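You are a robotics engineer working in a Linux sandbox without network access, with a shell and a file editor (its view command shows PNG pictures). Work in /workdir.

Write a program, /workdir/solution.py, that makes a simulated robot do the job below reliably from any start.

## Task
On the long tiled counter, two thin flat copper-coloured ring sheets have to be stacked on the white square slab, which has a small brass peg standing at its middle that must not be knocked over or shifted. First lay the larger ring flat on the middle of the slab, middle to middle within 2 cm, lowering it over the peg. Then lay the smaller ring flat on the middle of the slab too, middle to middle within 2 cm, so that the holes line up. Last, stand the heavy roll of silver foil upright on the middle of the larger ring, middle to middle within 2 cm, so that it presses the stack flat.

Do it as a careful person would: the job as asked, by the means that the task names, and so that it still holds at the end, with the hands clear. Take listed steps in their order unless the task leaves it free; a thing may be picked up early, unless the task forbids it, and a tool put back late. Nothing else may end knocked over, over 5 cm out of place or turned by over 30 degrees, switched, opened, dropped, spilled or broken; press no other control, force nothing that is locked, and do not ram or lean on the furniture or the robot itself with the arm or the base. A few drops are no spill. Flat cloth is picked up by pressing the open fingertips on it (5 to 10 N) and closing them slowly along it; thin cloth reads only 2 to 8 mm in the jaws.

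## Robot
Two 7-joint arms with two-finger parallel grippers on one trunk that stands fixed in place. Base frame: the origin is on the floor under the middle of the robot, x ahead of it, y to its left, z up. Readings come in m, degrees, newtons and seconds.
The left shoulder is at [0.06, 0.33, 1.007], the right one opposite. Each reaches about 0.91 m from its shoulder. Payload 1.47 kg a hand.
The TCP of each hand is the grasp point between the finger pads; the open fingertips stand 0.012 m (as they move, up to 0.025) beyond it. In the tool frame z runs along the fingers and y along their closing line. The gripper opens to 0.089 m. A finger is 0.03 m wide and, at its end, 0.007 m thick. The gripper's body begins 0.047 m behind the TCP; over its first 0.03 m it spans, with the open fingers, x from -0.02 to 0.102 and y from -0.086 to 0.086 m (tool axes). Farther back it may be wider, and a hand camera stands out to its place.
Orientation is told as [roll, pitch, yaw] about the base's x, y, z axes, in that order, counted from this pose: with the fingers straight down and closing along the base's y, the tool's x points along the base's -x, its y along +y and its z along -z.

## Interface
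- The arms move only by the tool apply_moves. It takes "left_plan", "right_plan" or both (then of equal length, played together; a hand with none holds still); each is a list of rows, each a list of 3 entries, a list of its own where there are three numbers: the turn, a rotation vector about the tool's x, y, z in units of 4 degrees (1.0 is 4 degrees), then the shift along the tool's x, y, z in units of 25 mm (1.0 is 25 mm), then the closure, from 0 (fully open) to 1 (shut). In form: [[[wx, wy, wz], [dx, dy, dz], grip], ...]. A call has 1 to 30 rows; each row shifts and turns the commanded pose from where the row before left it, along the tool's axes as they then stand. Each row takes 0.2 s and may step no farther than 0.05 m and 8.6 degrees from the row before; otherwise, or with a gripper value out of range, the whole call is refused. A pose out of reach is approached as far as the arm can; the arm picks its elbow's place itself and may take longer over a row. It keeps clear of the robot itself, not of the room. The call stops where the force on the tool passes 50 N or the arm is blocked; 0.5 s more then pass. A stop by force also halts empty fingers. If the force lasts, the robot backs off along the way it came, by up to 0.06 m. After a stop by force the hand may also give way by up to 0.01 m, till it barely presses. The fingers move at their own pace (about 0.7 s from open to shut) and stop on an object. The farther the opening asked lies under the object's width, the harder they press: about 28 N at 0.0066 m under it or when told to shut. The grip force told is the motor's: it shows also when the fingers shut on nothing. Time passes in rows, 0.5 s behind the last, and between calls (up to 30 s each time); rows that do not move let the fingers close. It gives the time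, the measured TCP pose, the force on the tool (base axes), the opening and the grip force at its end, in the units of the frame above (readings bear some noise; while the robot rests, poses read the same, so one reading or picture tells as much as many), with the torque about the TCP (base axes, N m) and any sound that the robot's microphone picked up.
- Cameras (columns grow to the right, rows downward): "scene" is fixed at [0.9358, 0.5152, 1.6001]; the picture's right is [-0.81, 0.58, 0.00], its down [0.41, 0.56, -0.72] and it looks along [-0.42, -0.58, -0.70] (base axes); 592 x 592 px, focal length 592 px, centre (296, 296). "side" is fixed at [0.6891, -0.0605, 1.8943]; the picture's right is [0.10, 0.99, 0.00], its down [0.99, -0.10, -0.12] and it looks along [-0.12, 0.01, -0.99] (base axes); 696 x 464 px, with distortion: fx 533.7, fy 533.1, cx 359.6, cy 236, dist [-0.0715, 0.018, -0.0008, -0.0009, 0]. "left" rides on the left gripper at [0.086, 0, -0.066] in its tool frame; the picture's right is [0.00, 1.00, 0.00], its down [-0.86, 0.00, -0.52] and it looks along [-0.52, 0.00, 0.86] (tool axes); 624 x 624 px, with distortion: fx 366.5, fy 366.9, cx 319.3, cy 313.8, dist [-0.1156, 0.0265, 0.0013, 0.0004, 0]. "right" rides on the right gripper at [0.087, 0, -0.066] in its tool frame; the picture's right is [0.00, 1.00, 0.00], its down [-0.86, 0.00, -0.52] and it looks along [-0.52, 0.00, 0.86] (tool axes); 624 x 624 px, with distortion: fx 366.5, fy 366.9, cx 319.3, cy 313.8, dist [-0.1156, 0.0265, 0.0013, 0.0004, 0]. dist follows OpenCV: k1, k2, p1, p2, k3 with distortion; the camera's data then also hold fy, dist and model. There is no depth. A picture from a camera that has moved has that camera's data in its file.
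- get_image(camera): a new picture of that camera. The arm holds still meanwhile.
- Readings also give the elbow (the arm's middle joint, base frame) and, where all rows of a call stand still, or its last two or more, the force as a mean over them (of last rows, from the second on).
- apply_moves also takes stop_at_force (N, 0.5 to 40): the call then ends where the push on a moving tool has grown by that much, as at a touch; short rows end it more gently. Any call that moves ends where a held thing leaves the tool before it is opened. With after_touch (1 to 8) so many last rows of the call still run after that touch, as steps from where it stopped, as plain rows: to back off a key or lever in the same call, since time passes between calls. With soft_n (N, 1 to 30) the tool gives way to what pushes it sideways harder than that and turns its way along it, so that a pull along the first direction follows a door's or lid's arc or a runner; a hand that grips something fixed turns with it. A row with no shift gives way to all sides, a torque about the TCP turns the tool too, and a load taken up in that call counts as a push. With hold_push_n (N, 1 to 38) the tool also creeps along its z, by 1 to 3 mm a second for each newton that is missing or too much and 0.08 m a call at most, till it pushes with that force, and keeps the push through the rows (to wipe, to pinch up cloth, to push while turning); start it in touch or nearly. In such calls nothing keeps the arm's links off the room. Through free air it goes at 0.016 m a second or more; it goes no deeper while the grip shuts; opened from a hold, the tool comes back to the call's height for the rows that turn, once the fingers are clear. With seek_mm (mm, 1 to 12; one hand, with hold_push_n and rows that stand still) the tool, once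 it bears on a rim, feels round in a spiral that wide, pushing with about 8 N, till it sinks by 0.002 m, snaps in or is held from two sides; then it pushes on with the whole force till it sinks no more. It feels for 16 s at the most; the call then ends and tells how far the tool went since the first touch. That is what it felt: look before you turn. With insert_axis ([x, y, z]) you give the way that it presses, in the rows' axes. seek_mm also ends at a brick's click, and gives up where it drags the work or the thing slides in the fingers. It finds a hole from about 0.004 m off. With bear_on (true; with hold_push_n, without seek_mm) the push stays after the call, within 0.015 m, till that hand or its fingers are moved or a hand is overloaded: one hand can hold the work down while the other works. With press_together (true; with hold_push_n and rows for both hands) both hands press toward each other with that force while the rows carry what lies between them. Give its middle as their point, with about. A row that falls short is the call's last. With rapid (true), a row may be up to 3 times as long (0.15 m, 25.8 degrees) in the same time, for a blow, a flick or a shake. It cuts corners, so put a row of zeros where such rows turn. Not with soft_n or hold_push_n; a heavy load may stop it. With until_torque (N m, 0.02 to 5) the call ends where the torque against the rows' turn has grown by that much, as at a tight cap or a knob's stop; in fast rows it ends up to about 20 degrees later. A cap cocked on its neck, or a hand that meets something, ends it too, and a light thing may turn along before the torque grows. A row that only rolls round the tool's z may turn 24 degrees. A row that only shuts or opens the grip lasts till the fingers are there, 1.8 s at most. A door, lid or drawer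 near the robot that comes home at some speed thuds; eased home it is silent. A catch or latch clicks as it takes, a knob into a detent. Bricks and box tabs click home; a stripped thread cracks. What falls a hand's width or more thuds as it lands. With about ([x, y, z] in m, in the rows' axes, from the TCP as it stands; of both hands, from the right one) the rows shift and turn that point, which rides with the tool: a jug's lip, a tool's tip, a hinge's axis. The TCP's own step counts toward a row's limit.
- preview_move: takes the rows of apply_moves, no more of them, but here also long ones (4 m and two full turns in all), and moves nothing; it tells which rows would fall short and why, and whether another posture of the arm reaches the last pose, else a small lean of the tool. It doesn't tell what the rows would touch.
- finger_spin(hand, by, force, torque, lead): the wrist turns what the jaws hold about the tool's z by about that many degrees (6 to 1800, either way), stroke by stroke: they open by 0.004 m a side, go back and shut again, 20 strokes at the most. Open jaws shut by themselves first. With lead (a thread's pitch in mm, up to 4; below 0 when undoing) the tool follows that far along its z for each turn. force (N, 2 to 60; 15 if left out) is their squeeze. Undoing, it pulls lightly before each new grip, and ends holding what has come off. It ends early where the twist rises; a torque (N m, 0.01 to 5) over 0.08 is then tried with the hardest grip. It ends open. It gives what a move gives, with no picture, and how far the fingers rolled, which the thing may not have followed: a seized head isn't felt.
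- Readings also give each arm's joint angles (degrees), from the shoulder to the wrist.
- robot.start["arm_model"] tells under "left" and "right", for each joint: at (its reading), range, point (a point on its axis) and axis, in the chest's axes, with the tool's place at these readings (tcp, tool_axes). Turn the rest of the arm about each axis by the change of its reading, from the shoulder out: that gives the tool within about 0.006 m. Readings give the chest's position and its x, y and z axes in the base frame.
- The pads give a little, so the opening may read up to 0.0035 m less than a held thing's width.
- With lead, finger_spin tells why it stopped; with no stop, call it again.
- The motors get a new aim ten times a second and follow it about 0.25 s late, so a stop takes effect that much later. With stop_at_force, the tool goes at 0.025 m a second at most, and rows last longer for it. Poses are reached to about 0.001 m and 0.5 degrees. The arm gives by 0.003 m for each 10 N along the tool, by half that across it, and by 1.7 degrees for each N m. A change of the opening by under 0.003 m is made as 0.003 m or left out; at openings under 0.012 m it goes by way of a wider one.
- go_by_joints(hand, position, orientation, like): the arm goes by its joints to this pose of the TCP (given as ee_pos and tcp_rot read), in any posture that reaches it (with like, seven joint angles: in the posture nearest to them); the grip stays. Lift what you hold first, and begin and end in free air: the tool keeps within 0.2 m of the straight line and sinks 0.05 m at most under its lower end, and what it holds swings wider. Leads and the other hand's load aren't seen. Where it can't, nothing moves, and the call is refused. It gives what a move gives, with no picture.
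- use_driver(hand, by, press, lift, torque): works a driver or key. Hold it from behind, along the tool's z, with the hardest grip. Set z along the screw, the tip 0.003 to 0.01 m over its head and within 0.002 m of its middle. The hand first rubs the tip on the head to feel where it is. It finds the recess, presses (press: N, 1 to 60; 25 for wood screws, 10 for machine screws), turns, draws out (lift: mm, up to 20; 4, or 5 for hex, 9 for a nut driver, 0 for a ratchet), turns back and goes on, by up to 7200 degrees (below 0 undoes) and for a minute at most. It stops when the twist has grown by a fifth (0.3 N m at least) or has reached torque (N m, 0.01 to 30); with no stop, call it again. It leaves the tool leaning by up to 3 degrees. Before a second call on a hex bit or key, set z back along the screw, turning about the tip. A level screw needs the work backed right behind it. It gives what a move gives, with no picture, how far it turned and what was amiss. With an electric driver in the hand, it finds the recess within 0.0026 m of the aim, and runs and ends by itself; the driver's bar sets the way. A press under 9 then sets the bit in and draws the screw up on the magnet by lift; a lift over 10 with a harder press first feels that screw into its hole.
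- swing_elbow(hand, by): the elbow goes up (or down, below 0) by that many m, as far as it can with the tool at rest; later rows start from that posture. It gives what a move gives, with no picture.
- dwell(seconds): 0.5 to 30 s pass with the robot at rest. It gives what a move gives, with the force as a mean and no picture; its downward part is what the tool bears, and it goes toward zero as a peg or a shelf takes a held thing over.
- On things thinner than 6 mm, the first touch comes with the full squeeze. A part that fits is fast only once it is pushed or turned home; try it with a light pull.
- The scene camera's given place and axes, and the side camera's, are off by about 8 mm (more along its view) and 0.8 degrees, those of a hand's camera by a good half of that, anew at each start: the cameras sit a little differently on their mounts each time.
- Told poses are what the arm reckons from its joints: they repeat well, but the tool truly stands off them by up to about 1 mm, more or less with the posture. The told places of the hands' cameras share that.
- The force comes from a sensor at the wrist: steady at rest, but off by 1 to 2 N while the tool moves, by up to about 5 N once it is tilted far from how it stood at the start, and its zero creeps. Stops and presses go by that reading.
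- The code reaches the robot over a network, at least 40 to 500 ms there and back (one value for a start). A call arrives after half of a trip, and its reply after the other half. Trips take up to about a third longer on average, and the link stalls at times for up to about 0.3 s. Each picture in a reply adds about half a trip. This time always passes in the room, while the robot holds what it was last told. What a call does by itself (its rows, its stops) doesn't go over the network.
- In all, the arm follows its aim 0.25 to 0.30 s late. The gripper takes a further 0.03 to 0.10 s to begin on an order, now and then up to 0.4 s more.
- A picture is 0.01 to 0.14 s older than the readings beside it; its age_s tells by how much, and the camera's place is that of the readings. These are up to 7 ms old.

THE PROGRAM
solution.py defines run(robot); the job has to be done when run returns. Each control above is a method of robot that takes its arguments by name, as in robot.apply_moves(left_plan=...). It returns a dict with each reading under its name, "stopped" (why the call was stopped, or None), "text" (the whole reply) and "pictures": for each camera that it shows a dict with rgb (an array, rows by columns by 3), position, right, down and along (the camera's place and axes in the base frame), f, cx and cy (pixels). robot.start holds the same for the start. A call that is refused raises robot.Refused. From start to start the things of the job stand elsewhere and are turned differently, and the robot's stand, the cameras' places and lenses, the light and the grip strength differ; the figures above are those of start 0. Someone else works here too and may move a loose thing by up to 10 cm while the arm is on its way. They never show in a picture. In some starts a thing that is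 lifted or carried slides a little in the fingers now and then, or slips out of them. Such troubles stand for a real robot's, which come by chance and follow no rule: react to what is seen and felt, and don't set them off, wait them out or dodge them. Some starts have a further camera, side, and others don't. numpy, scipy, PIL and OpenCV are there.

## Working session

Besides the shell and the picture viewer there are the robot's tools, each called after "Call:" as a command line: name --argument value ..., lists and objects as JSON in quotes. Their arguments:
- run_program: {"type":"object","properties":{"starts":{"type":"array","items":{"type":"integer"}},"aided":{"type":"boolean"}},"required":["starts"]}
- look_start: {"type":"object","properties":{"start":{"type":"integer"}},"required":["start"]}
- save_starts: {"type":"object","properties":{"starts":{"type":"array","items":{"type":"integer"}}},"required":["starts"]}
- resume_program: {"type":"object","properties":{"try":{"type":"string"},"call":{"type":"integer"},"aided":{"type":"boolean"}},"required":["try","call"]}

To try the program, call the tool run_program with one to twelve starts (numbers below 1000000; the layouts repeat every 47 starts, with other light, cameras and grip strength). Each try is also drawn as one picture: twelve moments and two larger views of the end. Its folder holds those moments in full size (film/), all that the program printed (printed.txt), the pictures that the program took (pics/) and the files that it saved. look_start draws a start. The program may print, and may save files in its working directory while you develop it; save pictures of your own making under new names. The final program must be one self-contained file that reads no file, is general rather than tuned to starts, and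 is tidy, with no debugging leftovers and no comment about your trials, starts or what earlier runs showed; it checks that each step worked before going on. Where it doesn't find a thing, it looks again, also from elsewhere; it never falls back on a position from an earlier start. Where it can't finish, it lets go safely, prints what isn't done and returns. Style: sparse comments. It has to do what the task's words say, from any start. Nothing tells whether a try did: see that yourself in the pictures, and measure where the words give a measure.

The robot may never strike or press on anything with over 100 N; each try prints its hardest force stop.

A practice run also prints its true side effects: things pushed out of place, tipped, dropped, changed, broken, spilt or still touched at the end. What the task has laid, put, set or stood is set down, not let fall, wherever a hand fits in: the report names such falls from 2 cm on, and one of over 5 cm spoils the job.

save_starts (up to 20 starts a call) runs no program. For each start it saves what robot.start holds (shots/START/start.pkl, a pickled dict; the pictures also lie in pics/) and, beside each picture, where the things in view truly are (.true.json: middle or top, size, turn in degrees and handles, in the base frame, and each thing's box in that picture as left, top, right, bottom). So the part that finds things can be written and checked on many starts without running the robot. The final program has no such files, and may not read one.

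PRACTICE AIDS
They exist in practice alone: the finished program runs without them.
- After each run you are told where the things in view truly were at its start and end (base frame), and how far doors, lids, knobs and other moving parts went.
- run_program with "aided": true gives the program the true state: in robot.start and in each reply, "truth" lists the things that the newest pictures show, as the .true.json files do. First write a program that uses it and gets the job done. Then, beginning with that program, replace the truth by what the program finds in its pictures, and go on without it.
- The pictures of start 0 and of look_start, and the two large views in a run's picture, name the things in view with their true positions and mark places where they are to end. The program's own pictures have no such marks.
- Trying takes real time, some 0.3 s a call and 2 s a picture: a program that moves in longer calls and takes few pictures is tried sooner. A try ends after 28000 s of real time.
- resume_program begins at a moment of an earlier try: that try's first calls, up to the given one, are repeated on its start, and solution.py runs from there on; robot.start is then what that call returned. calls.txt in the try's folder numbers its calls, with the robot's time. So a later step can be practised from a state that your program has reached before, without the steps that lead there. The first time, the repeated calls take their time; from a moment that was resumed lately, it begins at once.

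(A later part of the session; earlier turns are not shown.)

```bash
cd /workdir; ls; ls dev; cat dev/build.sh; cat dev/scen2.py; wc -l src/*.py
```

```text
dev
geo.py
lst.py
mont.py
pics
runs
shots
solution.py
src
src_bak_030
src_bak_038
src_bak_057
src_bak_063
start0
build.sh
cal.pkl
cfg.py
data.py
dbg.py
e1.py
e2.py
e3.py
e4.py
e5.py
e6.py
e7.py
ed.py
exp1.py
fing.pkl
lg.sh
lib.py
mk.sh
mp.py
p1.py
p2.py
p3.py
probe.py
scen.py
scen2.py
scen3.py
sol.py
solution_v045.py
solution_v062.py
st1.py
st2.py
st3.py
st4.py
st5.py
st6.py
st7.py
t1.py
t10.py
t11.py
t12.py
t13.py
t14.py
t15.py
t16.py
t17.py
t18.py
t19.py
t2.py
t20.py
t3.py
t4.py
t5.py
t6.py
t7.py
t8.py
t9.py
v0.py
v1.py
v2.py
#!/bin/sh
cd /workdir; cat src/a_vision.py src/b_arm.py src/c_plan.py > dev/sol.py
[ -f src/d_job.py ] && cat src/d_job.py >> dev/sol.py
cp dev/sol.py solution.py
for x in "$@"; do cat dev/$x >> solution.py; done


# ---- forced drops while crossing over the peg
_settle=Arm.settle_on
_left={LARGE:0,SMALL:2,ROLL:0}
_rng=np.random.default_rng()
def settle_on(arm,goal):
    if arm.grip and _left[arm.grip.part]:
        part=arm.grip.part; _left[part]-=1
        f=(_rng.uniform(0.86,0.91) if _left[part] else _rng.uniform(0.3,0.7)) if part is SMALL else 0.79
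        arm.move(arm.pose.shifted((goal.at-arm.pose.at)*f),step=0.012)
        log('DROP',part.name,'left',mm(norm(goal.at-arm.pose.at)))
        arm.grip,arm.lost=None,arm.grip
        arm.opening=arm.width; arm.set_fingers(arm.width+0.008)
        raise Trouble('forced drop')
    return _settle(arm,goal)
Arm.settle_on=settle_on
_advance=Job.advance
def advance(self,part):
    if part is ROLL and self.peg_at_risk: self.tend_peg()
    if part is ROLL or self.robot.calls>200: raise SystemError
    return _advance(self,part)
Job.advance=advance
_work=Job.work
def work(self):
    with suppress(SystemError): _work(self)
Job.work=work
  356 src/a_vision.py
  181 src/b_arm.py
  393 src/c_plan.py
  544 src/d_job.py
 1474 total
```

```bash
cd /workdir; cat src/c_plan.py
```

```text
# ---------------------------------------------------------------- planning

# How a part lies in the hand: the opening, and its top's middle and normal in the tool frame.
Grip = namedtuple('Grip', 'part opening top normal')
Grasp = namedtuple('Grasp', 'cost hand grip pose')
Delivery = namedtuple('Delivery', 'cost lean beside over')
Relay = namedtuple('Relay', 'hand grip pose end')
Drag = namedtuple('Drag', 'hand opening pose end hooked')

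HELD_WIDTH = {LARGE: (0.019, 0.032), SMALL: (0.063, 0.074), ROLL: (0.031, 0.043)}
STANDOFF = {LARGE: 0.014, SMALL: 0.014, ROLL: 0.045}
HEADROOM = {LARGE: 0.006, SMALL: 0.006, ROLL: 0.024}
SPINS = range(45, 316, 15)
PEG_OPENING = 0.028


def grips_for(part, lean=0):
    """The small ring is pinched across; the others by their wall, with one finger in the hole."""
    if part is ROLL:
        return [Grip(part, roll_opening(lean), np.array([0, offset, -0.013]), -UP) for offset in (0.032, -0.032)]
    opening, offsets = (0.079, [0]) if part is SMALL else (0.042, [0.036, -0.036])
    corner, normal = -0.012 if lean else 0, -leaning(0, lean)
    return [Grip(part, opening, np.array([corner, offset, tip_length(opening)]) + normal * part.height, normal)
            for offset in offsets]


def roll_opening(lean):
    """The opening that leaves the inner finger free in the core of the upright roll."""
    return min(OPEN, 0.057 + 0.094 * np.tan(np.radians(lean)))


def outward_spin(grip):
    """The turn of the hand with which leaning gains most reach and tips the part onto its near edge."""
    return 180 if grip.part is SMALL or grip.normal[0] > 0.15 else 90 if grip.top[1] > 0 else 270


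def hand_points(opening):
    half, tip = opening / 2, tip_length(opening)
    knuckle = max(half + 0.042, 0.06)
    boxes = [((-0.016, 0, 0.016), (half, half + 0.007 + 0.36 * up), (tip - up,)) for up in (0, 0.02, 0.04)] + [
             ((-0.02, 0.02), (0.015, 0.045, knuckle), (-0.047, -0.077)),
             ((-0.04, 0, 0.04), (0, 0.03, 0.06), (-0.08, -0.12, -0.16, -0.2)),
             ((0.06, 0.102), (0, 0.025), (-0.047, -0.08))]
    points = np.vstack([np.stack(np.meshgrid(*box), -1).reshape(-1, 3) for box in boxes])
    return np.vstack([points, points * [1, -1, 1]])


def underside(grip):
    across = axes_of(-grip.normal)
    return grip.top - grip.normal * grip.part.height + circle(24) @ across.T * grip.part.outer


def loaded_points(grip):
    return np.vstack([hand_points(grip.opening), underside(grip)])


def carrying(grip, bottom, yaw, normal=UP):
    """The pose that holds a part with the middle of its underside at bottom."""
    up = Pose(0, yaw, normal).axes @ (grip.normal * [-1, -1, 1])
    return pose_with(grip.top - grip.normal * grip.part.height, bottom, yaw, up)


def lowest_at(pose, grip, z):
    return pose.shifted(UP * (z - pose.points(loaded_points(grip))[:, 2].min()))


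class Bench:
    """What is known of the counter, and the plans that follow from it."""

    def __init__(self):
        self.counter = None
        self.turn = 0
        self.places = {}
        self.stack = []
        self.tried = []
        self.grid = np.moveaxis(np.mgrid[0.34:0.95:0.01, -0.7:0.7:0.01, 0:1], 0, -1)[:, :, 0]
        self.bare = np.zeros(self.grid.shape[:2], bool)

    @property
    def slab(self):
        return self.counter + SLAB_HEIGHT

    @property
    def peg(self):
        return at_height(self.places[PEG].top, self.slab + PEG.height)

    @property
    def stack_top(self):
        return self.slab + sum(part.height for part in self.stack)

    def set_counter(self, z):
        rise, self.counter = z - self.counter, z
        self.places = {part: Place(top + UP * rise, normal) for part, (top, normal) in self.places.items()}

    def off_slab(self, points):
        local = (points - self.peg) @ np.column_stack([heading(self.turn), heading(self.turn + 90)])
        return norm(np.maximum(abs(local) - SLAB_HALF, 0))

    def support(self, points):
        rings = sum(part.height * (norm((points - self.places[part].top)[..., :2]) < part.outer) for part in self.stack)
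        return np.where(self.off_slab(points) > 0, self.counter, self.slab + rings)

    def resting(self, part, point):
        """How a part comes to lie over a point: on the lowest plane that nothing sticks through."""
        disc = np.vstack([circle(36) * radius for radius in np.linspace(0, part.outer, 9)])
        slopes = np.vstack([circle(24) * slope for slope in np.arange(0, 0.3, 0.015)])
        heights = (self.support(point + disc) - slopes @ disc.T).max(axis=1)
        normal = unit(UP - slopes[heights.argmin()])
        return Place(at_height(point, heights.min()) + normal * part.height, normal)

    def nearest_rest(self, part, seen):
        shifts = np.vstack([circle(1 + 6 * k) * 0.003 * k for k in range(4)])
        rests = [self.resting(part, seen.top - seen.normal * part.height + shift) for shift in shifts]
        return min(rests, key=lambda rest: norm(np.r_[rest.top - seen.top, 0.06 * (rest.normal - seen.normal)]))

    def gap(self, points, *ignore):
        """The least sideways distance from the points to anything that is as high as they are."""
        gaps = [0.1]
        if 'slab' not in ignore:
            gaps.append(self.off_slab(points[points[:, 2] < self.slab + 0.003]).min(initial=0.1))
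        for part, place in self.places.items():
            if part not in ignore:
                low = points[points[:, 2] < place.top[2] + (0.008 if part is ROLL else 0.002)]
                gaps.append(norm(low[:, :2] - place.top[:2]).min(initial=1) - part.outer)
        return min(gaps)

    def path_gap(self, hand, poses, shape, *ignore):
        path = poses[:1] + [pose for a, b in zip(poses, poses[1:]) for pose in a.toward(b, 0.015, 12)]
        if not reaches(hand, *path, spare=min(0.003, reach_left(hand, poses[0]) - 0.001)):
            return -1
        low_arm = [forearm_points(hand, pose) for pose in path if tilt_of(pose.up) > 45]
        return self.gap(np.vstack([pose.points(shape) for pose in path] + low_arm), *ignore)

    def lookout(self, hand, point, yaw):
        """A pose clear of everything from which the hand's camera sees the point."""
        for lean in range(0, 66, 3):
            up = leaning(azimuth(hand, point), lean)
            height = max(0.085, self.counter + 0.125 - point[2])
            pose = pose_with(np.array([0.02, 0, height / up[2]]), point, yaw, up)
            if reaches(hand, pose, spare=0.012):
                return pose
        return None

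    def grasps(self, hand, part, place, lean=0):
        """The roomiest grasp for each way of gripping; leaning fingers tip the roll, but take a ring with their corners."""
        toward = azimuth(hand, place.top)
        ignore = (part, 'slab', *self.stack) if place.top[2] - part.height > self.counter + 0.003 else (part,)
        top, up = place
        if lean and part is ROLL:
            rim, up = heading(toward) * part.outer + UP * part.height, leaning(toward, lean)
            top = top - rim + axes_of(up) @ rim
        found = []
        for grip in grips_for(part, lean):
            shape, options = hand_points(grip.opening), []
            for spin in [outward_spin(grip)] if lean and part is ROLL else SPINS:
                if part is not ROLL:
                    up = unit(place.normal + leaning(toward - spin + 180, lean) - UP)
                pose = pose_with(grip.top, top, toward - spin, up)
                near = pose.back(STANDOFF[part])
                above = reaches(hand, pose, near) and self.lookout(hand, place.top, pose.yaw)
                gap = self.path_gap(hand, [above, near, pose], shape, *ignore) if above else -1
                if gap > 0.005:
                    cost = abs(spin - outward_spin(grip)) / 1000 - 10 * min(gap, 0.03) + 200 * self.dip(pose, grip)
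                    repeats = sum(pose.distance(earlier) < 0.025 for earlier in self.tried)
                    options.append(Grasp(cost + 0.2 * repeats, hand, grip, pose))
            found += sorted(options, key=lambda option: option.cost)[:1]
        return sorted(found, key=lambda option: option.cost)

    def dip(self, pose, grip):
        """How far the closing fingertips would have to dip into what lies under them; below zero there is room."""
        tips = pose.points(hand_points(grip.opening - 0.005))
        return max(-0.003, (self.support(tips) - tips[:, 2]).max())

    def over_peg(self, hand, grip, yaw, lean):
        """A part that is set down leaning slips back as it rights itself, so it is held a little beyond the peg."""
        part, toward, slope = grip.part, azimuth(hand, self.peg), np.sin(np.radians(lean))
        bottom = self.peg + UP * (HEADROOM[part] + part.inner * slope) + heading(toward) * 0.3 * part.height * slope
        pose = carrying(grip, bottom, yaw, leaning(toward, lean))
        room_for_finger = 0.008 * unit(flat(pose.at - bottom)) * (part is LARGE)
        return pose.shifted(room_for_finger)

    def deliveries(self, hand, grip, start=None):
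        """Poses beside and over the peg, the handiest first; the hand leans only as far as its reach demands."""
        part, toward, shape = grip.part, azimuth(hand, self.peg), loaded_points(grip)
        found = []
        for lean in range(0, 33):
            for spin in [outward_spin(grip) + k for k in (0, -10, 10)] if lean else SPINS:
                over = self.over_peg(hand, grip, toward - spin, lean)
                beside = over.shifted(heading(over.yaw) * (part.outer + 0.022))
                down = lowest_at(over, grip, self.stack_top + 0.004)
                poses = [self.low(beside, grip), beside, over, down, down.back(STANDOFF[part])]
                if reaches(hand, *poses) and self.path_gap(hand, poses, shape, part, PEG, *self.stack) > 0.008:
                    effort = 2 * norm(beside.at - start.at) + abs(over.yaw - start.yaw) / 1000 if start else 0
                    found.append(Delivery(effort + lean / 20, lean, beside, over))
            if found:
                break
        return sorted(found, key=lambda delivery: delivery.cost)

    def delivery(self, hand, grip, start):
        """The best delivery that there is a low way to, and that way."""
        for delivery in self.deliveries(hand, grip, start)[:8]:
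            route = self.route(hand, grip, self.low(start, grip), self.low(delivery.beside, grip))
            if route:
                return delivery._replace(cost=delivery.cost + 0.1 * len(route)), route
        return None

    def low(self, pose, grip):
        """The pose at carrying height: a ring has little way to fall, the roll has room to sag."""
        return lowest_at(pose, grip, self.slab + 0.03 if grip.part is ROLL else self.stack_top + 0.007)

    def way_out(self, pose, grip):
        """Up to carrying height, away from what the part is touching; from on or round the peg, by way of above it."""
        part, away = grip.part, flat(pose.points(grip.top) - self.peg)
        if norm(away) > part.outer + 0.012:
            low, shape = self.low(pose, grip), loaded_points(grip)
            nudged = [low] + [low.shifted(way) for way in circle(12) * 0.01]
            return [max(nudged, key=lambda pose: min(0.007, self.gap(pose.points(shape), part)))]
        round_peg = norm(away) < part.inner
        eased = pose.shifted(UP * 0.003 + (-0.2 * away if round_peg else 0.003 * unit(away)))
        high = lowest_at(eased, grip, self.peg[2] + HEADROOM[part])
        out = high.shifted((heading(180) if round_peg else unit(away)) * (part.outer + 0.022) - away)
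        return [eased, high, out, self.low(out, grip)]

    def route(self, hand, grip, start, goal):
        """A low way round the roll and the peg; the roomiest one if none is roomy enough."""
        sagged = underside(grip) + [0, 0, 0.02 * (grip.part is ROLL)]
        shape, ignore = np.vstack([loaded_points(grip), sagged]), (grip.part,)
        detours = [at_height(np.add(start.at, goal.at) / 2 + radius * way, 0)
                   for radius in (0.04, 0.08, 0.12, 0.16, 0.22) for way in circle(12)]
        detours.sort(key=lambda via: norm(flat(via - start.at)) + norm(flat(via - goal.at)))
        routes = [[goal]] + [[self.low(Pose(via, yaw, up), grip), goal] for via in detours
                             for yaw, up in (((start.yaw + goal.yaw) / 2, unit(start.up + goal.up)), start[1:], goal[1:])]
        wanted = min(0.02, 0.9 * min(self.gap(end.points(shape), *ignore) for end in (start, goal)))
        best_gap, best = 0.003, None
        for route in routes:
            gap = self.path_gap(hand, [start] + route, shape, *ignore)
            if gap > best_gap:
                best_gap, best = gap, route
                if gap >= wanted:
                    break
        return best

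    def rest_pose(self, grip, pose, origin):
        """The first pose on the way back to the origin in which the part would lie on the bare counter."""
        for back in [pose] + pose.toward(origin, 0.01, 5):
            rim = at_height(back.points(grip.top), self.counter) + circle(24) * grip.part.outer
            if self.gap(rim, grip.part) > 0.015:
                return back._replace(up=origin.up)
        return origin

    def note_bare(self, view):
        self.bare |= looks_bare(view, self.grid + UP * self.counter)
        for place in self.places.values():
            self.bare |= norm((self.grid - place.top)[..., :2]) < 0.06

    def free_spots(self, part, reach=0.72):
        """Bare places on the counter, the nearest to the part first."""
        top_only = self.bare & np.pad(self.bare, ((4, 0), (0, 0)))[:-4]  # the front face looks like the top
        roomy = distance_transform_edt(np.pad(top_only, 1))[1:-1, 1:-1] * 0.01 > part.outer + 0.03
        spots = self.grid[::2, ::2][roomy[::2, ::2]] + UP * self.counter
        for centre in spots[np.argsort(norm(spots - self.places[part].top))]:
            near = min(norm(flat(centre - shoulder)) for shoulder in SHOULDERS.values()) < reach
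            if near and self.gap(centre + circle(24) * part.outer, part) > 0.025:
                yield Place(centre + UP * part.height, UP)

    def best_stacking(self, hands, part, place, lean=0):
        options = []
        for hand in hands:
            for grasp in self.grasps(hand, part, place, lean):
                way = self.way_out(grasp.pose, grasp.grip)
                plan = reaches(hand, *way, spare=0) and self.delivery(hand, grasp.grip, way[-1])
                if plan:
                    options.append(grasp._replace(cost=grasp.cost + plan[0].cost))
        return min(options, key=lambda option: option.cost, default=None)

    def usable(self, hands, part, place, to_stack=True):
        """Whether one of the hands can take the part from there, with reach to spare."""
        for hand in hands:
            farther = place._replace(top=place.top + heading(azimuth(hand, place.top)) * 0.02)
            if self.grasps(hand, part, farther) and (not to_stack or self.best_stacking([hand], part, place)):
                return True
        return False

    def placers(self, part):
        """The hands that can put the part over the peg with little or the least lean."""
        plans = {hand: [plan for grip in grips_for(part) for plan in self.deliveries(hand, grip)] for hand in SHOULDERS}
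        leans = {hand: min(plan.lean for plan in plans[hand]) for hand in plans if plans[hand]}
        return [hand for hand in sorted(leans, key=leans.get) if leans[hand] <= max(6, min(leans.values()) + 2)]

    def relay(self, grasp, takers):
        """Where to set a part down for the other hand."""
        _, hand, grip, start = grasp
        for place in self.free_spots(grip.part):
            if self.usable(takers, grip.part, place):
                toward = azimuth(hand, place.top)
                for spin in sorted(SPINS, key=lambda spin: abs(toward - spin - start.yaw))[:10]:
                    pose = pose_with(grip.top, place.top, toward - spin, UP)
                    poses = [pose.back(max(0.03, STANDOFF[grip.part])), pose]
                    if (reaches(hand, *poses) and self.path_gap(hand, poses, hand_points(grip.opening), grip.part) > 0.015
                            and self.route(hand, grip, self.way_out(start, grip)[-1], self.low(pose, grip))):
                        return Relay(hand, grip, start, pose)
        return None

    def fingertip_at(self, hand, part, point, opening, side=0):
        """The least leaning pose that sets the corner of a fingertip on a point of a ring."""
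        top = self.places[part].top
        toward, corner = azimuth(hand, top), np.array([-0.015, side, tip_length(opening)])
        ignore = (part, 'slab') if self.support(top) > self.counter else (part,)
        for lean in range(25, 64, 2):
            pose = pose_with(corner, point, toward - 180, leaning(toward, lean))
            above = reaches(hand, pose, pose.shifted(UP * 0.014)) and self.lookout(hand, top, pose.yaw)
            if above:
                gap = self.path_gap(hand, [above, pose.shifted(UP * 0.014), pose], hand_points(opening), *ignore)
                return pose if gap > 0.005 else None
        return None

    def hooks(self, part):
        top = self.places[part].top
        opening, sides = (0.014, [0]) if part is LARGE else (0.042, [0.0245, -0.0245])
        found = [(hand, opening, pose) for hand in SHOULDERS for side in sides
                 if (pose := self.fingertip_at(hand, part, at_height(top, self.support(top)), opening, side))]
        return sorted(found, key=lambda hook: tilt_of(hook[2].up))

    def pulls(self, part, places):
        """The straight pulls, with a fingertip in a ring's hole, that bring it to any of the places."""
        top, hooks = self.places[part].top, self.hooks(part)
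        rim = at_height(top, self.counter) + circle(24) * part.outer
        room = min(0.012, 0.8 * self.gap(rim, part))
        for place in places if hooks else []:
            way = flat(place.top - top)
            if min(self.gap(rim + way * t, part) for t in np.linspace(0, 1, 16)) < room:
                continue
            for hand, opening, start in hooks:
                end = start.shifted(way + unit(way) * (part.inner - 0.005 - opening / 2 * (part is LARGE)))
                poses = [start, end, end.shifted(UP * 0.014), self.lookout(hand, place.top, end.yaw)]
                if poses[-1] and self.path_gap(hand, poses, hand_points(opening), part) > 0.008:
                    yield place, Drag(hand, opening, start, end, hooked=True)
                    break

    def drag(self, part, takers, to_stack):
        pulls = self.pulls(part, self.free_spots(part))
        return next((pull for place, pull in pulls if self.usable(takers, part, place, to_stack)), None)

    def sidestep(self, part):
        """A first pull round something, to where a straight one can follow."""
        then = copy(self)
        for place, pull in islice(self.pulls(part, self.free_spots(part, 0.86)), 0, 40, 4):
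            then.places = {**self.places, part: place}
            if norm(place.top - self.places[part].top) > 0.04 and then.drag(part, SHOULDERS, False):
                return pull
        return None

    def tug(self, part):
        """For a ring whose hole is out of reach: a short pull with the fingertips pressed on its near rim."""
        top = self.places[part].top
        for hand in SHOULDERS:
            inward = -heading(azimuth(hand, top))
            start = self.fingertip_at(hand, part, top + inward * (part.outer - 0.008), 0.014)
            if start and tilt_of(start.up) > 35:
                end = start.shifted(inward * 0.04)
                if self.path_gap(hand, [start, end], hand_points(0.014), part) > 0.008:
                    return Drag(hand, 0.014, start, end, hooked=False)
        return None

    def peg_pinch(self, hand, way):
        """The least leaning pinch on the peg, just above the rings, that leaves room to slide it that way."""
        toward, shape = azimuth(hand, self.peg), hand_points(PEG_OPENING)
        pad, point = np.array([-0.008, 0, tip_length(PEG_OPENING)]), at_height(self.peg, self.stack_top + 0.002)
        for lean in range(0, 36, 3):
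            for spin in [180] if lean else sorted(SPINS, key=lambda spin: abs(spin - 180)):
                pose = pose_with(pad, point + UP * 0.0001 * lean, toward - spin, leaning(toward, lean))
                poses = [self.lookout(hand, self.peg, pose.yaw), pose.shifted(UP * 0.025), pose, pose.shifted(way)]
                if poses[0] and self.path_gap(hand, poses, shape, PEG, 'slab', *self.stack) > 0.005:
                    return pose
        return None

    def next_step(self, part):
        """The grasp for stacking the part, or else a relay or a drag that brings it within reach."""
        place, placers = self.places[part], self.placers(part)
        others = [hand for hand in SHOULDERS if hand not in placers]
        for lean in (0, 4, 8, 12, 16) if part is ROLL else (0,):
            relays = (self.relay(grasp, placers) for hand in others for grasp in self.grasps(hand, part, place, lean))
            step = (self.best_stacking(placers, part, place, lean) or next(filter(None, relays), None)
                    or self.best_stacking(others, part, place, lean))
            if step:
                return step
        if part is ROLL:
            return None
        pinches = (self.best_stacking(SHOULDERS, part, place, lean) for lean in (12, 18, 24, 30))
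        return (self.drag(part, placers, True) or self.drag(part, others, False) or self.sidestep(part)
                or next(filter(None, pinches), None) or self.tug(part))
```

```bash
cd /workdir; cat src/d_job.py
```

```text
# ---------------------------------------------------------------- the job

SURE = {LARGE: 0.75, SMALL: 0.75, ROLL: 0.6, PEG: 0.5}
LIKELY = {LARGE: 0.45, SMALL: 0.5, ROLL: 0.35, PEG: 0.3}
WHOLE_COUNTER = (np.array([0.7, 0, 0]), (0.4, 0.8))


class Job:
    def __init__(self, robot):
        self.robot = robot
        self.arms = {name: Arm(robot, name) for name in SHOULDERS}
        self.fixed = {name: np.zeros(3) for name in robot.start['pictures'] if name not in SHOULDERS}
        self.bench = Bench()
        self.slab_known = False
        self.peg_sighting, self.peg_at_risk = None, False
        self.parked = set()
        self.spins = cycle((180, 110, 250))

    # ------------------------------------------------------------ finding

    def fixed_view(self, name):
        view = View(self.robot.get_image(camera=name)['pictures'][name])
        view.position += self.fixed[name]
        return view

    def find_counter(self, views):
        """The rings' known sizes tell how far away the counter is."""
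        middle, half = WHOLE_COUNTER
        heights = []
        for view in views:
            for part in (LARGE, SMALL):
                finds = [spot(view, part, at_height(middle, z), half, 0.004) for z in np.arange(0.7, 1.06, 0.05)]
                top, score = max(finds, key=lambda find: find[1])
                place = score > SURE[part] and fit_part(view, part, Place(top, UP))
                if place:
                    heights.append(place.top[2] - part.height)
        if heights:
            self.bench.counter = float(np.median(heights))

    def sight(self, view, part, least, area=WHOLE_COUNTER):
        bench = self.bench
        level = bench.slab + PEG.height / 2 if part is PEG else bench.counter + part.height
        top, score = spot(view, part, at_height(area[0], level), area[1])
        return at_height(top, level + PEG.height / 2 * (part is PEG)) if score > least[part] else None

    def note(self, views, parts, least):
        """Take each part's place from the first view that shows it; tell which ones were not seen."""
        missing = []
        for part in parts:
            top = next((top for view in views if (top := self.sight(view, part, least)) is not None), None)
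            if top is None:
                missing.append(part)
            else:
                self.bench.places[part] = Place(top, UP)
        return missing

    def sweep(self):
        """Views from the hands, high over the counter."""
        for hand, y in (('left', 0.45), ('left', 0.1), ('right', -0.1), ('right', -0.45)):
            at = np.array([0.56, y, 1.2])
            toward = azimuth(hand, at)
            yield self.visit(hand, Pose(at, toward - 180, leaning(toward, 35))).look()

    def search(self, parts):
        """Look for things again: with the hands out of the fixed cameras' way, then from the hands."""
        self.park(*SHOULDERS)
        views = [self.fixed_view(name) for name in self.fixed]
        missing = self.note(views, parts, SURE)
        for view in self.sweep() if missing else []:
            views.insert(0, view)
            missing = self.note([view], missing, SURE)
            if not missing:
                break
        missing = self.note(views, missing, LIKELY)
        if missing:
            raise Stuck('cannot find the ' + ', '.join(part.name for part in missing))

    def survey(self):
        bench, pictures = self.bench, self.robot.start['pictures']
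        near = [arm.view_of(pictures[name]) for name, arm in self.arms.items() if name in pictures]
        far = {name: View(pictures[name]) for name in self.fixed}
        self.find_counter(near + list(far.values()))
        if bench.counter is None:
            near = list(self.sweep())
            self.find_counter(near)
        if bench.counter is None:
            raise Trouble('cannot find the rings')
        missing = self.note(near, PARTS + (PEG,), SURE)
        for name, view in far.items():
            seen = [(place.top, self.sight(view, part, SURE)) for part, place in bench.places.items()]
            errors = [true - top for true, top in seen if top is not None and norm(true - top) < 0.07]
            if errors:
                self.fixed[name] = np.median(errors, axis=0)
                view.position += self.fixed[name]
        missing = self.note(list(far.values()), missing, SURE)
        if missing:
            self.search(missing)
        for view in near + list(far.values()):
            bench.note_bare(view)
        self.examine_slab(near + list(far.values()))

    def find_peg(self, view, half):
        top = fit_peg(view, self.bench.peg)
        if top is None:
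            guess = self.sight(view, PEG, LIKELY, (self.bench.peg, (half, half)))
            return None if guess is None else fit_peg(view, guess)
        return top

    def measure_peg(self, view):
        top = self.find_peg(view, 0.14)
        if top is not None:
            self.bench.places[PEG] = Place(top, UP)
            if not self.peg_at_risk:
                self.peg_sighting = view, top
        return top is not None

    def peg_way_home(self):
        """From where the peg was last seen to where it stood before any mishap; None if that is too little to tell."""
        way = flat(slide_to(*self.peg_sighting, self.bench.peg[2]) - self.bench.peg)
        return way if norm(way) > 0.0035 else None

    def examine_slab(self, views):
        bench = self.bench
        for spin in (180, 110, 250):
            hand = nearest_hand(bench.peg)
            view = self.look_at(hand, bench.peg, azimuth(hand, bench.peg) - spin)
            if self.measure_peg(view):
                bench.turn, self.slab_known = slab_turn(views + [view], at_height(bench.peg, bench.slab)), True
                return
            self.search([PEG])
        raise Stuck('cannot make out the peg')

    def measure(self, view, part, half=0.14):
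        """The place of a part that lies near where it was last seen."""
        bench, known = self.bench, self.bench.places[part]
        if part is SMALL:
            view.mask(LARGE, bench.places[LARGE].top)
        top, score = spot(view, part, known.top, (half, half), normal=known.normal)
        place = fit_part(view, part, Place(top, known.normal), 5) if score > LIKELY[part] / 2 else None
        if place and part is ROLL:
            rest = bench.nearest_rest(part, place)
            if norm(rest.top - place.top) < 0.012 or not self.may_lean(part, place):
                return fit_part(view, part, Place(slide_to(view, place.top, rest.top[2]), rest.normal), 2)
        on_peg = place and tilt_of(place.normal) > 9 and norm(flat(place.top - bench.peg)) < 0.045
        if part is SMALL and (place is None or on_peg):
            return fit_perched(view, part, bench.peg) or place
        if place is None or (tilt_of(place.normal) > 2.5 and self.may_lean(part, place)):
            return place
        return fit_part(view, part, Place(place.top, UP))

    def may_lean(self, part, place):
        over_edge = 0 < self.bench.off_slab(place.top) < part.outer + 0.015
        return over_edge or norm(flat(place.top - self.bench.peg)) < part.outer + LARGE.outer + 0.015

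    def watch_others(self, view, busy):
        """Someone may have moved a thing that the hand has to get past."""
        for part in PARTS:
            if part is not busy and part not in self.bench.stack:
                known = self.bench.places[part].top
                top = self.sight(view, part, SURE, (known, (0.15, 0.15)))
                if top is not None and norm(flat(top - known)) > 0.04 * norm(view.position - top):
                    self.bench.places[part] = Place(top, UP)

    def glance(self, busy):
        near_roll = norm(flat(self.bench.places[ROLL].top - self.bench.places[busy].top)) < 0.35
        if busy is not ROLL and near_roll:
            for name in list(self.fixed)[:1]:
                self.watch_others(self.fixed_view(name), busy)

    def examine(self, hand, part, yaw):
        bench, top = self.bench, self.bench.places[part].top
        for turn in (yaw, azimuth(hand, top) - next(self.spins)):
            view = self.look_at(hand, top, turn)
            if self.lies_stacked(view, part):
                return
            place = self.measure(view, part)
            if place:
                break
        else:
            self.search([part])
            raise Trouble('it was not where it had been')
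        if part is not ROLL and bench.off_slab(place.top) > part.outer and abs(place.top[2] - part.height - bench.counter) < 0.03:
            bench.set_counter(place.top[2] - part.height)
        bench.places[part] = place
        self.watch_others(view, part)

    def lies_stacked(self, view, part):
        """If the part lies flat and centred round the peg, count it as stacked."""
        bench = self.bench
        peg = bench.peg if part is ROLL else self.find_peg(view, 0.02)
        if peg is None:
            return False
        top = at_height(peg, bench.stack_top + part.height)
        if part is SMALL:
            cover, beyond = (view.sample(view.brass, top + circle(36) * radius) > 0.1 for radius in (0.016, 0.068))
            good = cover.mean() > 0.9 and beyond.mean() < 0.1
        else:
            guess, score = spot(view, part, top, (0.045, 0.045))
            place = score > LIKELY[part] and fit_part(view, part, Place(guess, UP))
            good = place and abs(place.top[2] - top[2]) < (0.008 if part is ROLL else 0.005)
            top = slide_to(view, place.top, top[2]) if good else top
            good = good and norm(flat(top - peg)) < (0.014 if part is ROLL else 0.012)
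            good = good and (part is LARGE or norm(flat(top - bench.places[LARGE].top)) < 0.017)
        if good:
            bench.places[part] = Place(top, UP)
            bench.stack.append(part)
        return bool(good)

    # ------------------------------------------------------------ getting about

    def rise(self, arm, first=0.0):
        """Back out along the fingers, then go up clear of everything."""
        if first:
            arm.move(arm.pose.back(first), step=0.006)
        if self.bench.counter is not None and arm.pose.at[2] < self.bench.counter + 0.115:
            below = at_height(arm.pose.points(np.array([0.02, 0, 0.02])), self.bench.counter)
            arm.move(self.bench.lookout(arm.name, below, arm.pose.yaw) or arm.pose.shifted(UP * 0.1), step=0.02)

    def park(self, *hands):
        for hand in hands:
            if hand not in self.parked:
                arm, at = self.arms[hand], np.array([0.36, 1.5 * SHOULDERS[hand][1], 1.17])
                self.rise(arm)
                toward = azimuth(hand, at)
                arm.move(Pose(at, np.clip(arm.pose.yaw, toward - 300, toward - 60), UP), opening=OPEN)
                if arm.twist > 30:
                    arm.untwist()
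                self.parked.add(hand)

    def visit(self, hand, pose, opening=None):
        if pose is None:
            raise Trouble('it is out of reach')
        arm = self.arms[hand]
        self.park(*(other for other in SHOULDERS if other != hand))
        self.parked.discard(hand)
        self.rise(arm)
        if arm.twist < 90:
            arm.move(pose, opening=opening)
        if arm.twist > 70:
            self.park(hand)
            self.parked.discard(hand)
            arm.move(pose, opening=opening)
        return arm

    def look_at(self, hand, point, yaw):
        return self.visit(hand, self.bench.lookout(hand, point, yaw), OPEN).look()

    # ------------------------------------------------------------ handling

    def close_in(self, step, part, opening, lift):
        """Stop just short of the step's pose, look once more and correct the aim."""
        bench, before = self.bench, self.bench.places[part]
        arm = self.visit(step.hand, bench.lookout(step.hand, before.top, step.pose.yaw), opening)
        if arm.move(step.pose.shifted(lift), step=0.005, guard=8):
            raise Trouble('something is in the way')
        view = arm.look()
        place = self.measure(view, part, 0.03) or self.measure(view, part)
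        if place is None:
            raise Trouble('it is no longer there')
        bench.places[part] = place
        if norm(flat(place.top - before.top)) > 0.008:
            raise Trouble('it has been moved')
        pose = step.pose.shifted(place.top - before.top)
        arm.settle_on(pose.shifted(lift))
        return arm, pose

    def enter_core(self, arm, pose):
        """The finger is nearly as wide as the core: where it meets the rim, try a little to either side."""
        for aside in (0, 0.002, -0.002):
            aim = pose.shifted(pose.axes[:, 0] * aside)
            if aside:
                arm.settle_on(aim.back(STANDOFF[ROLL]))
            if not arm.move(aim, step=0.004, guard=6):
                return aim
        raise Trouble('the finger missed the core')

    def take(self, step):
        grip, part = step.grip, step.grip.part
        least, most = HELD_WIDTH[part]
        self.bench.tried.append(step.pose)
        arm, pose = self.close_in(step, part, grip.opening, step.pose.up * STANDOFF[part])
        self.glance(part)
        if part is ROLL:
            pose = self.enter_core(arm, pose)
            arm.set_fingers(0.03, rows=6)
        elif arm.move(pose.back(-0.006), step=0.002, guard=3):
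            if (arm.pose.at - pose.at) @ pose.up > 0.005:
                raise Trouble('the fingers came down on something')
            arm.move(arm.pose.back(-0.001), pressing=True)
        arm.set_fingers(least - 0.006)
        if not least < arm.width < most:
            arm.set_fingers(grip.opening)
            raise Trouble('the fingers did not get hold of it')
        deeper = 0 if part is ROLL else tip_length(arm.width) - tip_length(grip.opening)
        arm.grip = grip._replace(opening=arm.width, top=grip.top + UP * deeper)
        way = self.bench.way_out(pose, arm.grip)
        arm.origin = way[-1]
        arm.move(*way, step=0.012)
        self.check_hold(arm)
        return arm

    def check_hold(self, arm):
        least, most = HELD_WIDTH[arm.grip.part]
        if not least < arm.width < most:
            arm.grip, arm.lost = None, arm.grip
            raise Trouble('it slipped out of the fingers')

    def measure_held(self, arm, view):
        grip, tool, part = arm.grip, arm.measured(), arm.grip.part
        self.check_hold(arm)
        guess = Place(tool.points(grip.top), tool.axes @ grip.normal)
        place = fit_part(view, part, guess, 5)
        if place is None:
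            sags = np.arange(-0.005, 0.035, 0.005) if part is ROLL else [0]
            finds = [spot(view, part, guess.top - tool.up * sag, (0.01, 0.01), normal=guess.normal) for sag in sags]
            fits = (fit_part(view, part, guess._replace(top=top), 5) for top, _ in sorted(finds, key=lambda find: -find[1]))
            place = next(filter(None, fits), None)
        if place and np.degrees(norm(place.normal - tool.up)) < (9 if part is ROLL else 4):
            place = fit_part(view, part, Place(place.top, tool.up))
        if place:
            arm.grip = grip._replace(top=(place.top - tool.at) @ tool.axes, normal=place.normal @ tool.axes)
        return bool(place)

    def check_seat(self, arm):
        view = arm.look()
        if not self.measure_held(arm, view):
            raise Trouble('cannot see how it lies in the fingers')
        if arm.grip.part is ROLL and arm.grip.top[2] > 0.004:
            raise Trouble('it has sagged in the fingers')
        return view

    def carry(self, arm, route, watchful=True):
        """Carry gently; the roll can sag in the fingers unfelt, so it is looked at on the way."""
        if not route:
            raise Trouble('there is no clear way')
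        way = [pose for a, b in zip([arm.pose] + route, route) for pose in a.toward(b, 0.012, 4)]
        stalls = 0
        while way:
            leg = way[:6] if watchful and arm.grip.part is ROLL and len(way) > 7 else way
            poses = [self.bench.low(pose, arm.grip) for pose in [arm.pose] + leg]
            jolted = arm.move(*poses, step=0.015, guard=5)
            self.check_hold(arm)
            passed = np.argmin([arm.pose.distance(pose) for pose in poses]) if jolted else len(leg)
            way, stalls = way[passed:], stalls + 1 if jolted and passed < 2 else 0
            if stalls > 2:
                raise Trouble('something is in its way')
            if way and watchful:
                self.check_seat(arm)

    def lower(self, arm, floor):
        """Go down to a touch; tell whether it came where the floor is."""
        def height():
            return arm.pose.points(loaded_points(arm.grip))[:, 2].min() - floor

        heavy = arm.grip.part is ROLL
        for _ in range(3 if heavy else 1):
            touched = arm.shift(-UP * (height() + 0.012), step=0.003 if heavy else 0.002, guard=7 if heavy else 3)
            if heavy and height() > 0.004:
                self.measure_held(arm, arm.look())
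            if height() < 0.006:
                return touched
            arm.shift(UP * 0.002)
        return False

    def release(self, arm):
        part, lean, arm.grip = arm.grip.part, tilt_of(arm.pose.up), None
        arm.opening = arm.width - 0.003
        if part is ROLL:
            arm.set_fingers(roll_opening(lean), rows=4 + int(lean / 2))
        else:
            arm.set_fingers(arm.width + 0.006)
        self.rise(arm, STANDOFF[part])

    def bring_to_peg(self, arm):
        """Carry the part to beside the peg and measure both in one picture."""
        bench = self.bench
        for looks in range(5):
            plan = bench.delivery(arm.name, arm.grip, arm.pose)
            if plan is None:
                break
            delivery, route = plan
            if arm.pose.distance(delivery.beside) < 0.02 * looks:
                return delivery
            self.carry(arm, route)
            arm.move(delivery.beside, step=0.012)
            self.slab_known = self.measure_peg(self.check_seat(arm))
            if not self.slab_known:
                raise Trouble('cannot see the peg')
        raise Trouble('there is no way to the peg')

    def stack(self, step):
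        bench, arm, part = self.bench, self.take(step), step.grip.part
        _, _, beside, over = self.bring_to_peg(arm)
        try:
            arm.move(beside, step=0.012)
            arm.settle_on(over)
            if not self.lower(arm, bench.stack_top):
                raise Trouble('it did not go down over the peg')
        except Trouble:
            if arm.grip:
                clear = arm.pose._replace(at=at_height(arm.pose.at, over.at[2] + 0.01))
                arm.move(clear, beside.shifted(UP * 0.01), step=0.008)
            raise
        bench.places[part] = Place(at_height(bench.peg, bench.stack_top + part.height), UP)
        self.release(arm)
        self.examine(arm.name, part, arm.pose.yaw)
        if part not in bench.stack:
            raise Stuck('it does not lie flat and centred')

    def carry_to(self, arm, pose, watchful=True):
        bench, grip = self.bench, arm.grip
        self.carry(arm, bench.route(arm.name, grip, bench.low(arm.pose, grip), bench.low(pose, grip)), watchful)

    def put_down(self, arm):
        """Set the part down where it is; an early touch has to be felt twice to count."""
        part, top = arm.grip.part, arm.pose.points(arm.grip.top)
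        floor = self.bench.support(top)
        self.bench.places[part] = Place(at_height(top, floor + part.height), UP)
        try:
            if not self.lower(arm, floor):
                self.lower(arm, self.bench.counter)
        finally:
            if arm.grip:
                self.release(arm)

    def drag(self, step, part):
        bench = self.bench
        arm, pose = self.close_in(step, part, step.opening, UP * 0.014)
        before = bench.places[ROLL]
        self.glance(part)
        if bench.places[ROLL] is not before:
            raise Trouble('the roll has been moved')
        if not arm.move(pose.shifted(-UP * 0.007), step=0.002, guard=2.5):
            raise Trouble('the fingertip touched nothing')
        start, way = arm.pose.at, flat(step.end.at - pose.at)
        if step.hooked:
            arm.shift(UP * 0.0008, pressing=True)
            arm.shift(way, step=0.005, guard=12)
        else:
            arm.rub(way, force=7)
        bench.places[part] = Place(bench.places[part].top + flat(arm.pose.at - start), UP)
        arm.shift(UP * 0.014 - unit(way) * 0.002, step=0.007)

    def slide_peg(self, hand, pose, way):
        arm = self.visit(hand, self.bench.lookout(hand, self.bench.peg, pose.yaw), PEG_OPENING)
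        arm.settle_on(pose.shifted(UP * 0.025))
        try:
            if arm.move(pose, step=0.003, guard=3):
                arm.shift(UP * 0.002)
            if arm.pose.at[2] < pose.at[2] + 0.004:
                arm.set_fingers(0.005, rows=6)
                arm.shift(way, step=0.002, guard=8)
        finally:
            arm.set_fingers(PEG_OPENING, rows=4)
            arm.shift(UP * 0.025, step=0.008)

    def tend_peg(self):
        """A part that slips near the peg can push it aside: look, and slide it back if so."""
        bench = self.bench
        hand = nearest_hand(bench.peg)
        yaw = azimuth(hand, bench.peg) - 180
        for tries_left in (2, 1, 0):
            from_above = self.look_at(hand, bench.peg + heading(yaw) * 0.06, yaw)
            if not self.measure_peg(from_above):
                return
            way = self.peg_way_home()
            self.peg_at_risk = way is not None
            pose = self.peg_at_risk and tries_left and norm(way) < 0.04 and bench.peg_pinch(hand, way)
            if not pose:
                return
            print(f'The peg has been pushed {1000 * norm(way):.0f} mm aside; sliding it back.')
            self.slide_peg(hand, pose, way)

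    def recover(self, part):
        """Leave nothing in the fingers and get the hand clear."""
        bench = self.bench
        for arm in self.arms.values():
            self.peg_at_risk |= norm(flat(arm.pose.at - bench.peg)) < 0.15
            with suppress(Trouble):
                if arm.grip:
                    self.carry_to(arm, bench.rest_pose(arm.grip, arm.pose, arm.origin), watchful=False)
            with suppress(Trouble):
                if arm.grip:
                    self.put_down(arm)
            if arm.lost:
                below = arm.pose.points(arm.lost.top)
                bench.places[part], arm.lost = Place(at_height(below, bench.support(below) + part.height), UP), None
            with suppress(Trouble):
                if arm.pose.at[2] < bench.counter + 0.115:
                    self.rise(arm, STANDOFF[part])

    def advance(self, part):
        """Look at the part, then do the next step with it."""
        if not self.slab_known:
            self.examine_slab([])
        bench, top = self.bench, self.bench.places[part].top
        step = bench.next_step(part)
        hand = step.hand if step else nearest_hand(top)
        self.examine(hand, part, step.pose.yaw if step else azimuth(hand, top) - next(self.spins))
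        if part in bench.stack:
            return
        if self.peg_at_risk and norm(flat(bench.places[part].top - bench.peg)) > part.outer + 0.02:
            self.tend_peg()
        step = bench.next_step(part)
        if step is None:
            raise Stuck('no hand can get at it')
        if isinstance(step, Drag):
            self.drag(step, part)
        elif isinstance(step, Relay):
            arm = self.take(step)
            self.carry_to(arm, step.end)
            self.put_down(arm)
        else:
            self.stack(step)

    def work(self):
        self.survey()
        for part in PARTS:
            patience = 24
            while part not in self.bench.stack:
                if patience <= 0:
                    return
                patience -= 1
                try:
                    self.advance(part)
                except Trouble as trouble:
                    print(f'{part.name}: {trouble}')
                    patience -= 7 * isinstance(trouble, Stuck)
                    self.recover(part)


def run(robot):
    job = Job(robot)
    for action in (job.work, lambda: job.park(*SHOULDERS)):
        try:
            action()
        except Trouble as trouble:
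            print(f'Stopped: {trouble}')
    left = [part.name for part in PARTS if part not in job.bench.stack]
    print('Not stacked: ' + ', '.join(left) if left else 'Both rings and the roll are stacked over the peg.')
    if job.peg_at_risk and job.peg_way_home() is not None:
        print('The peg has been shifted and could not be put back.')
```

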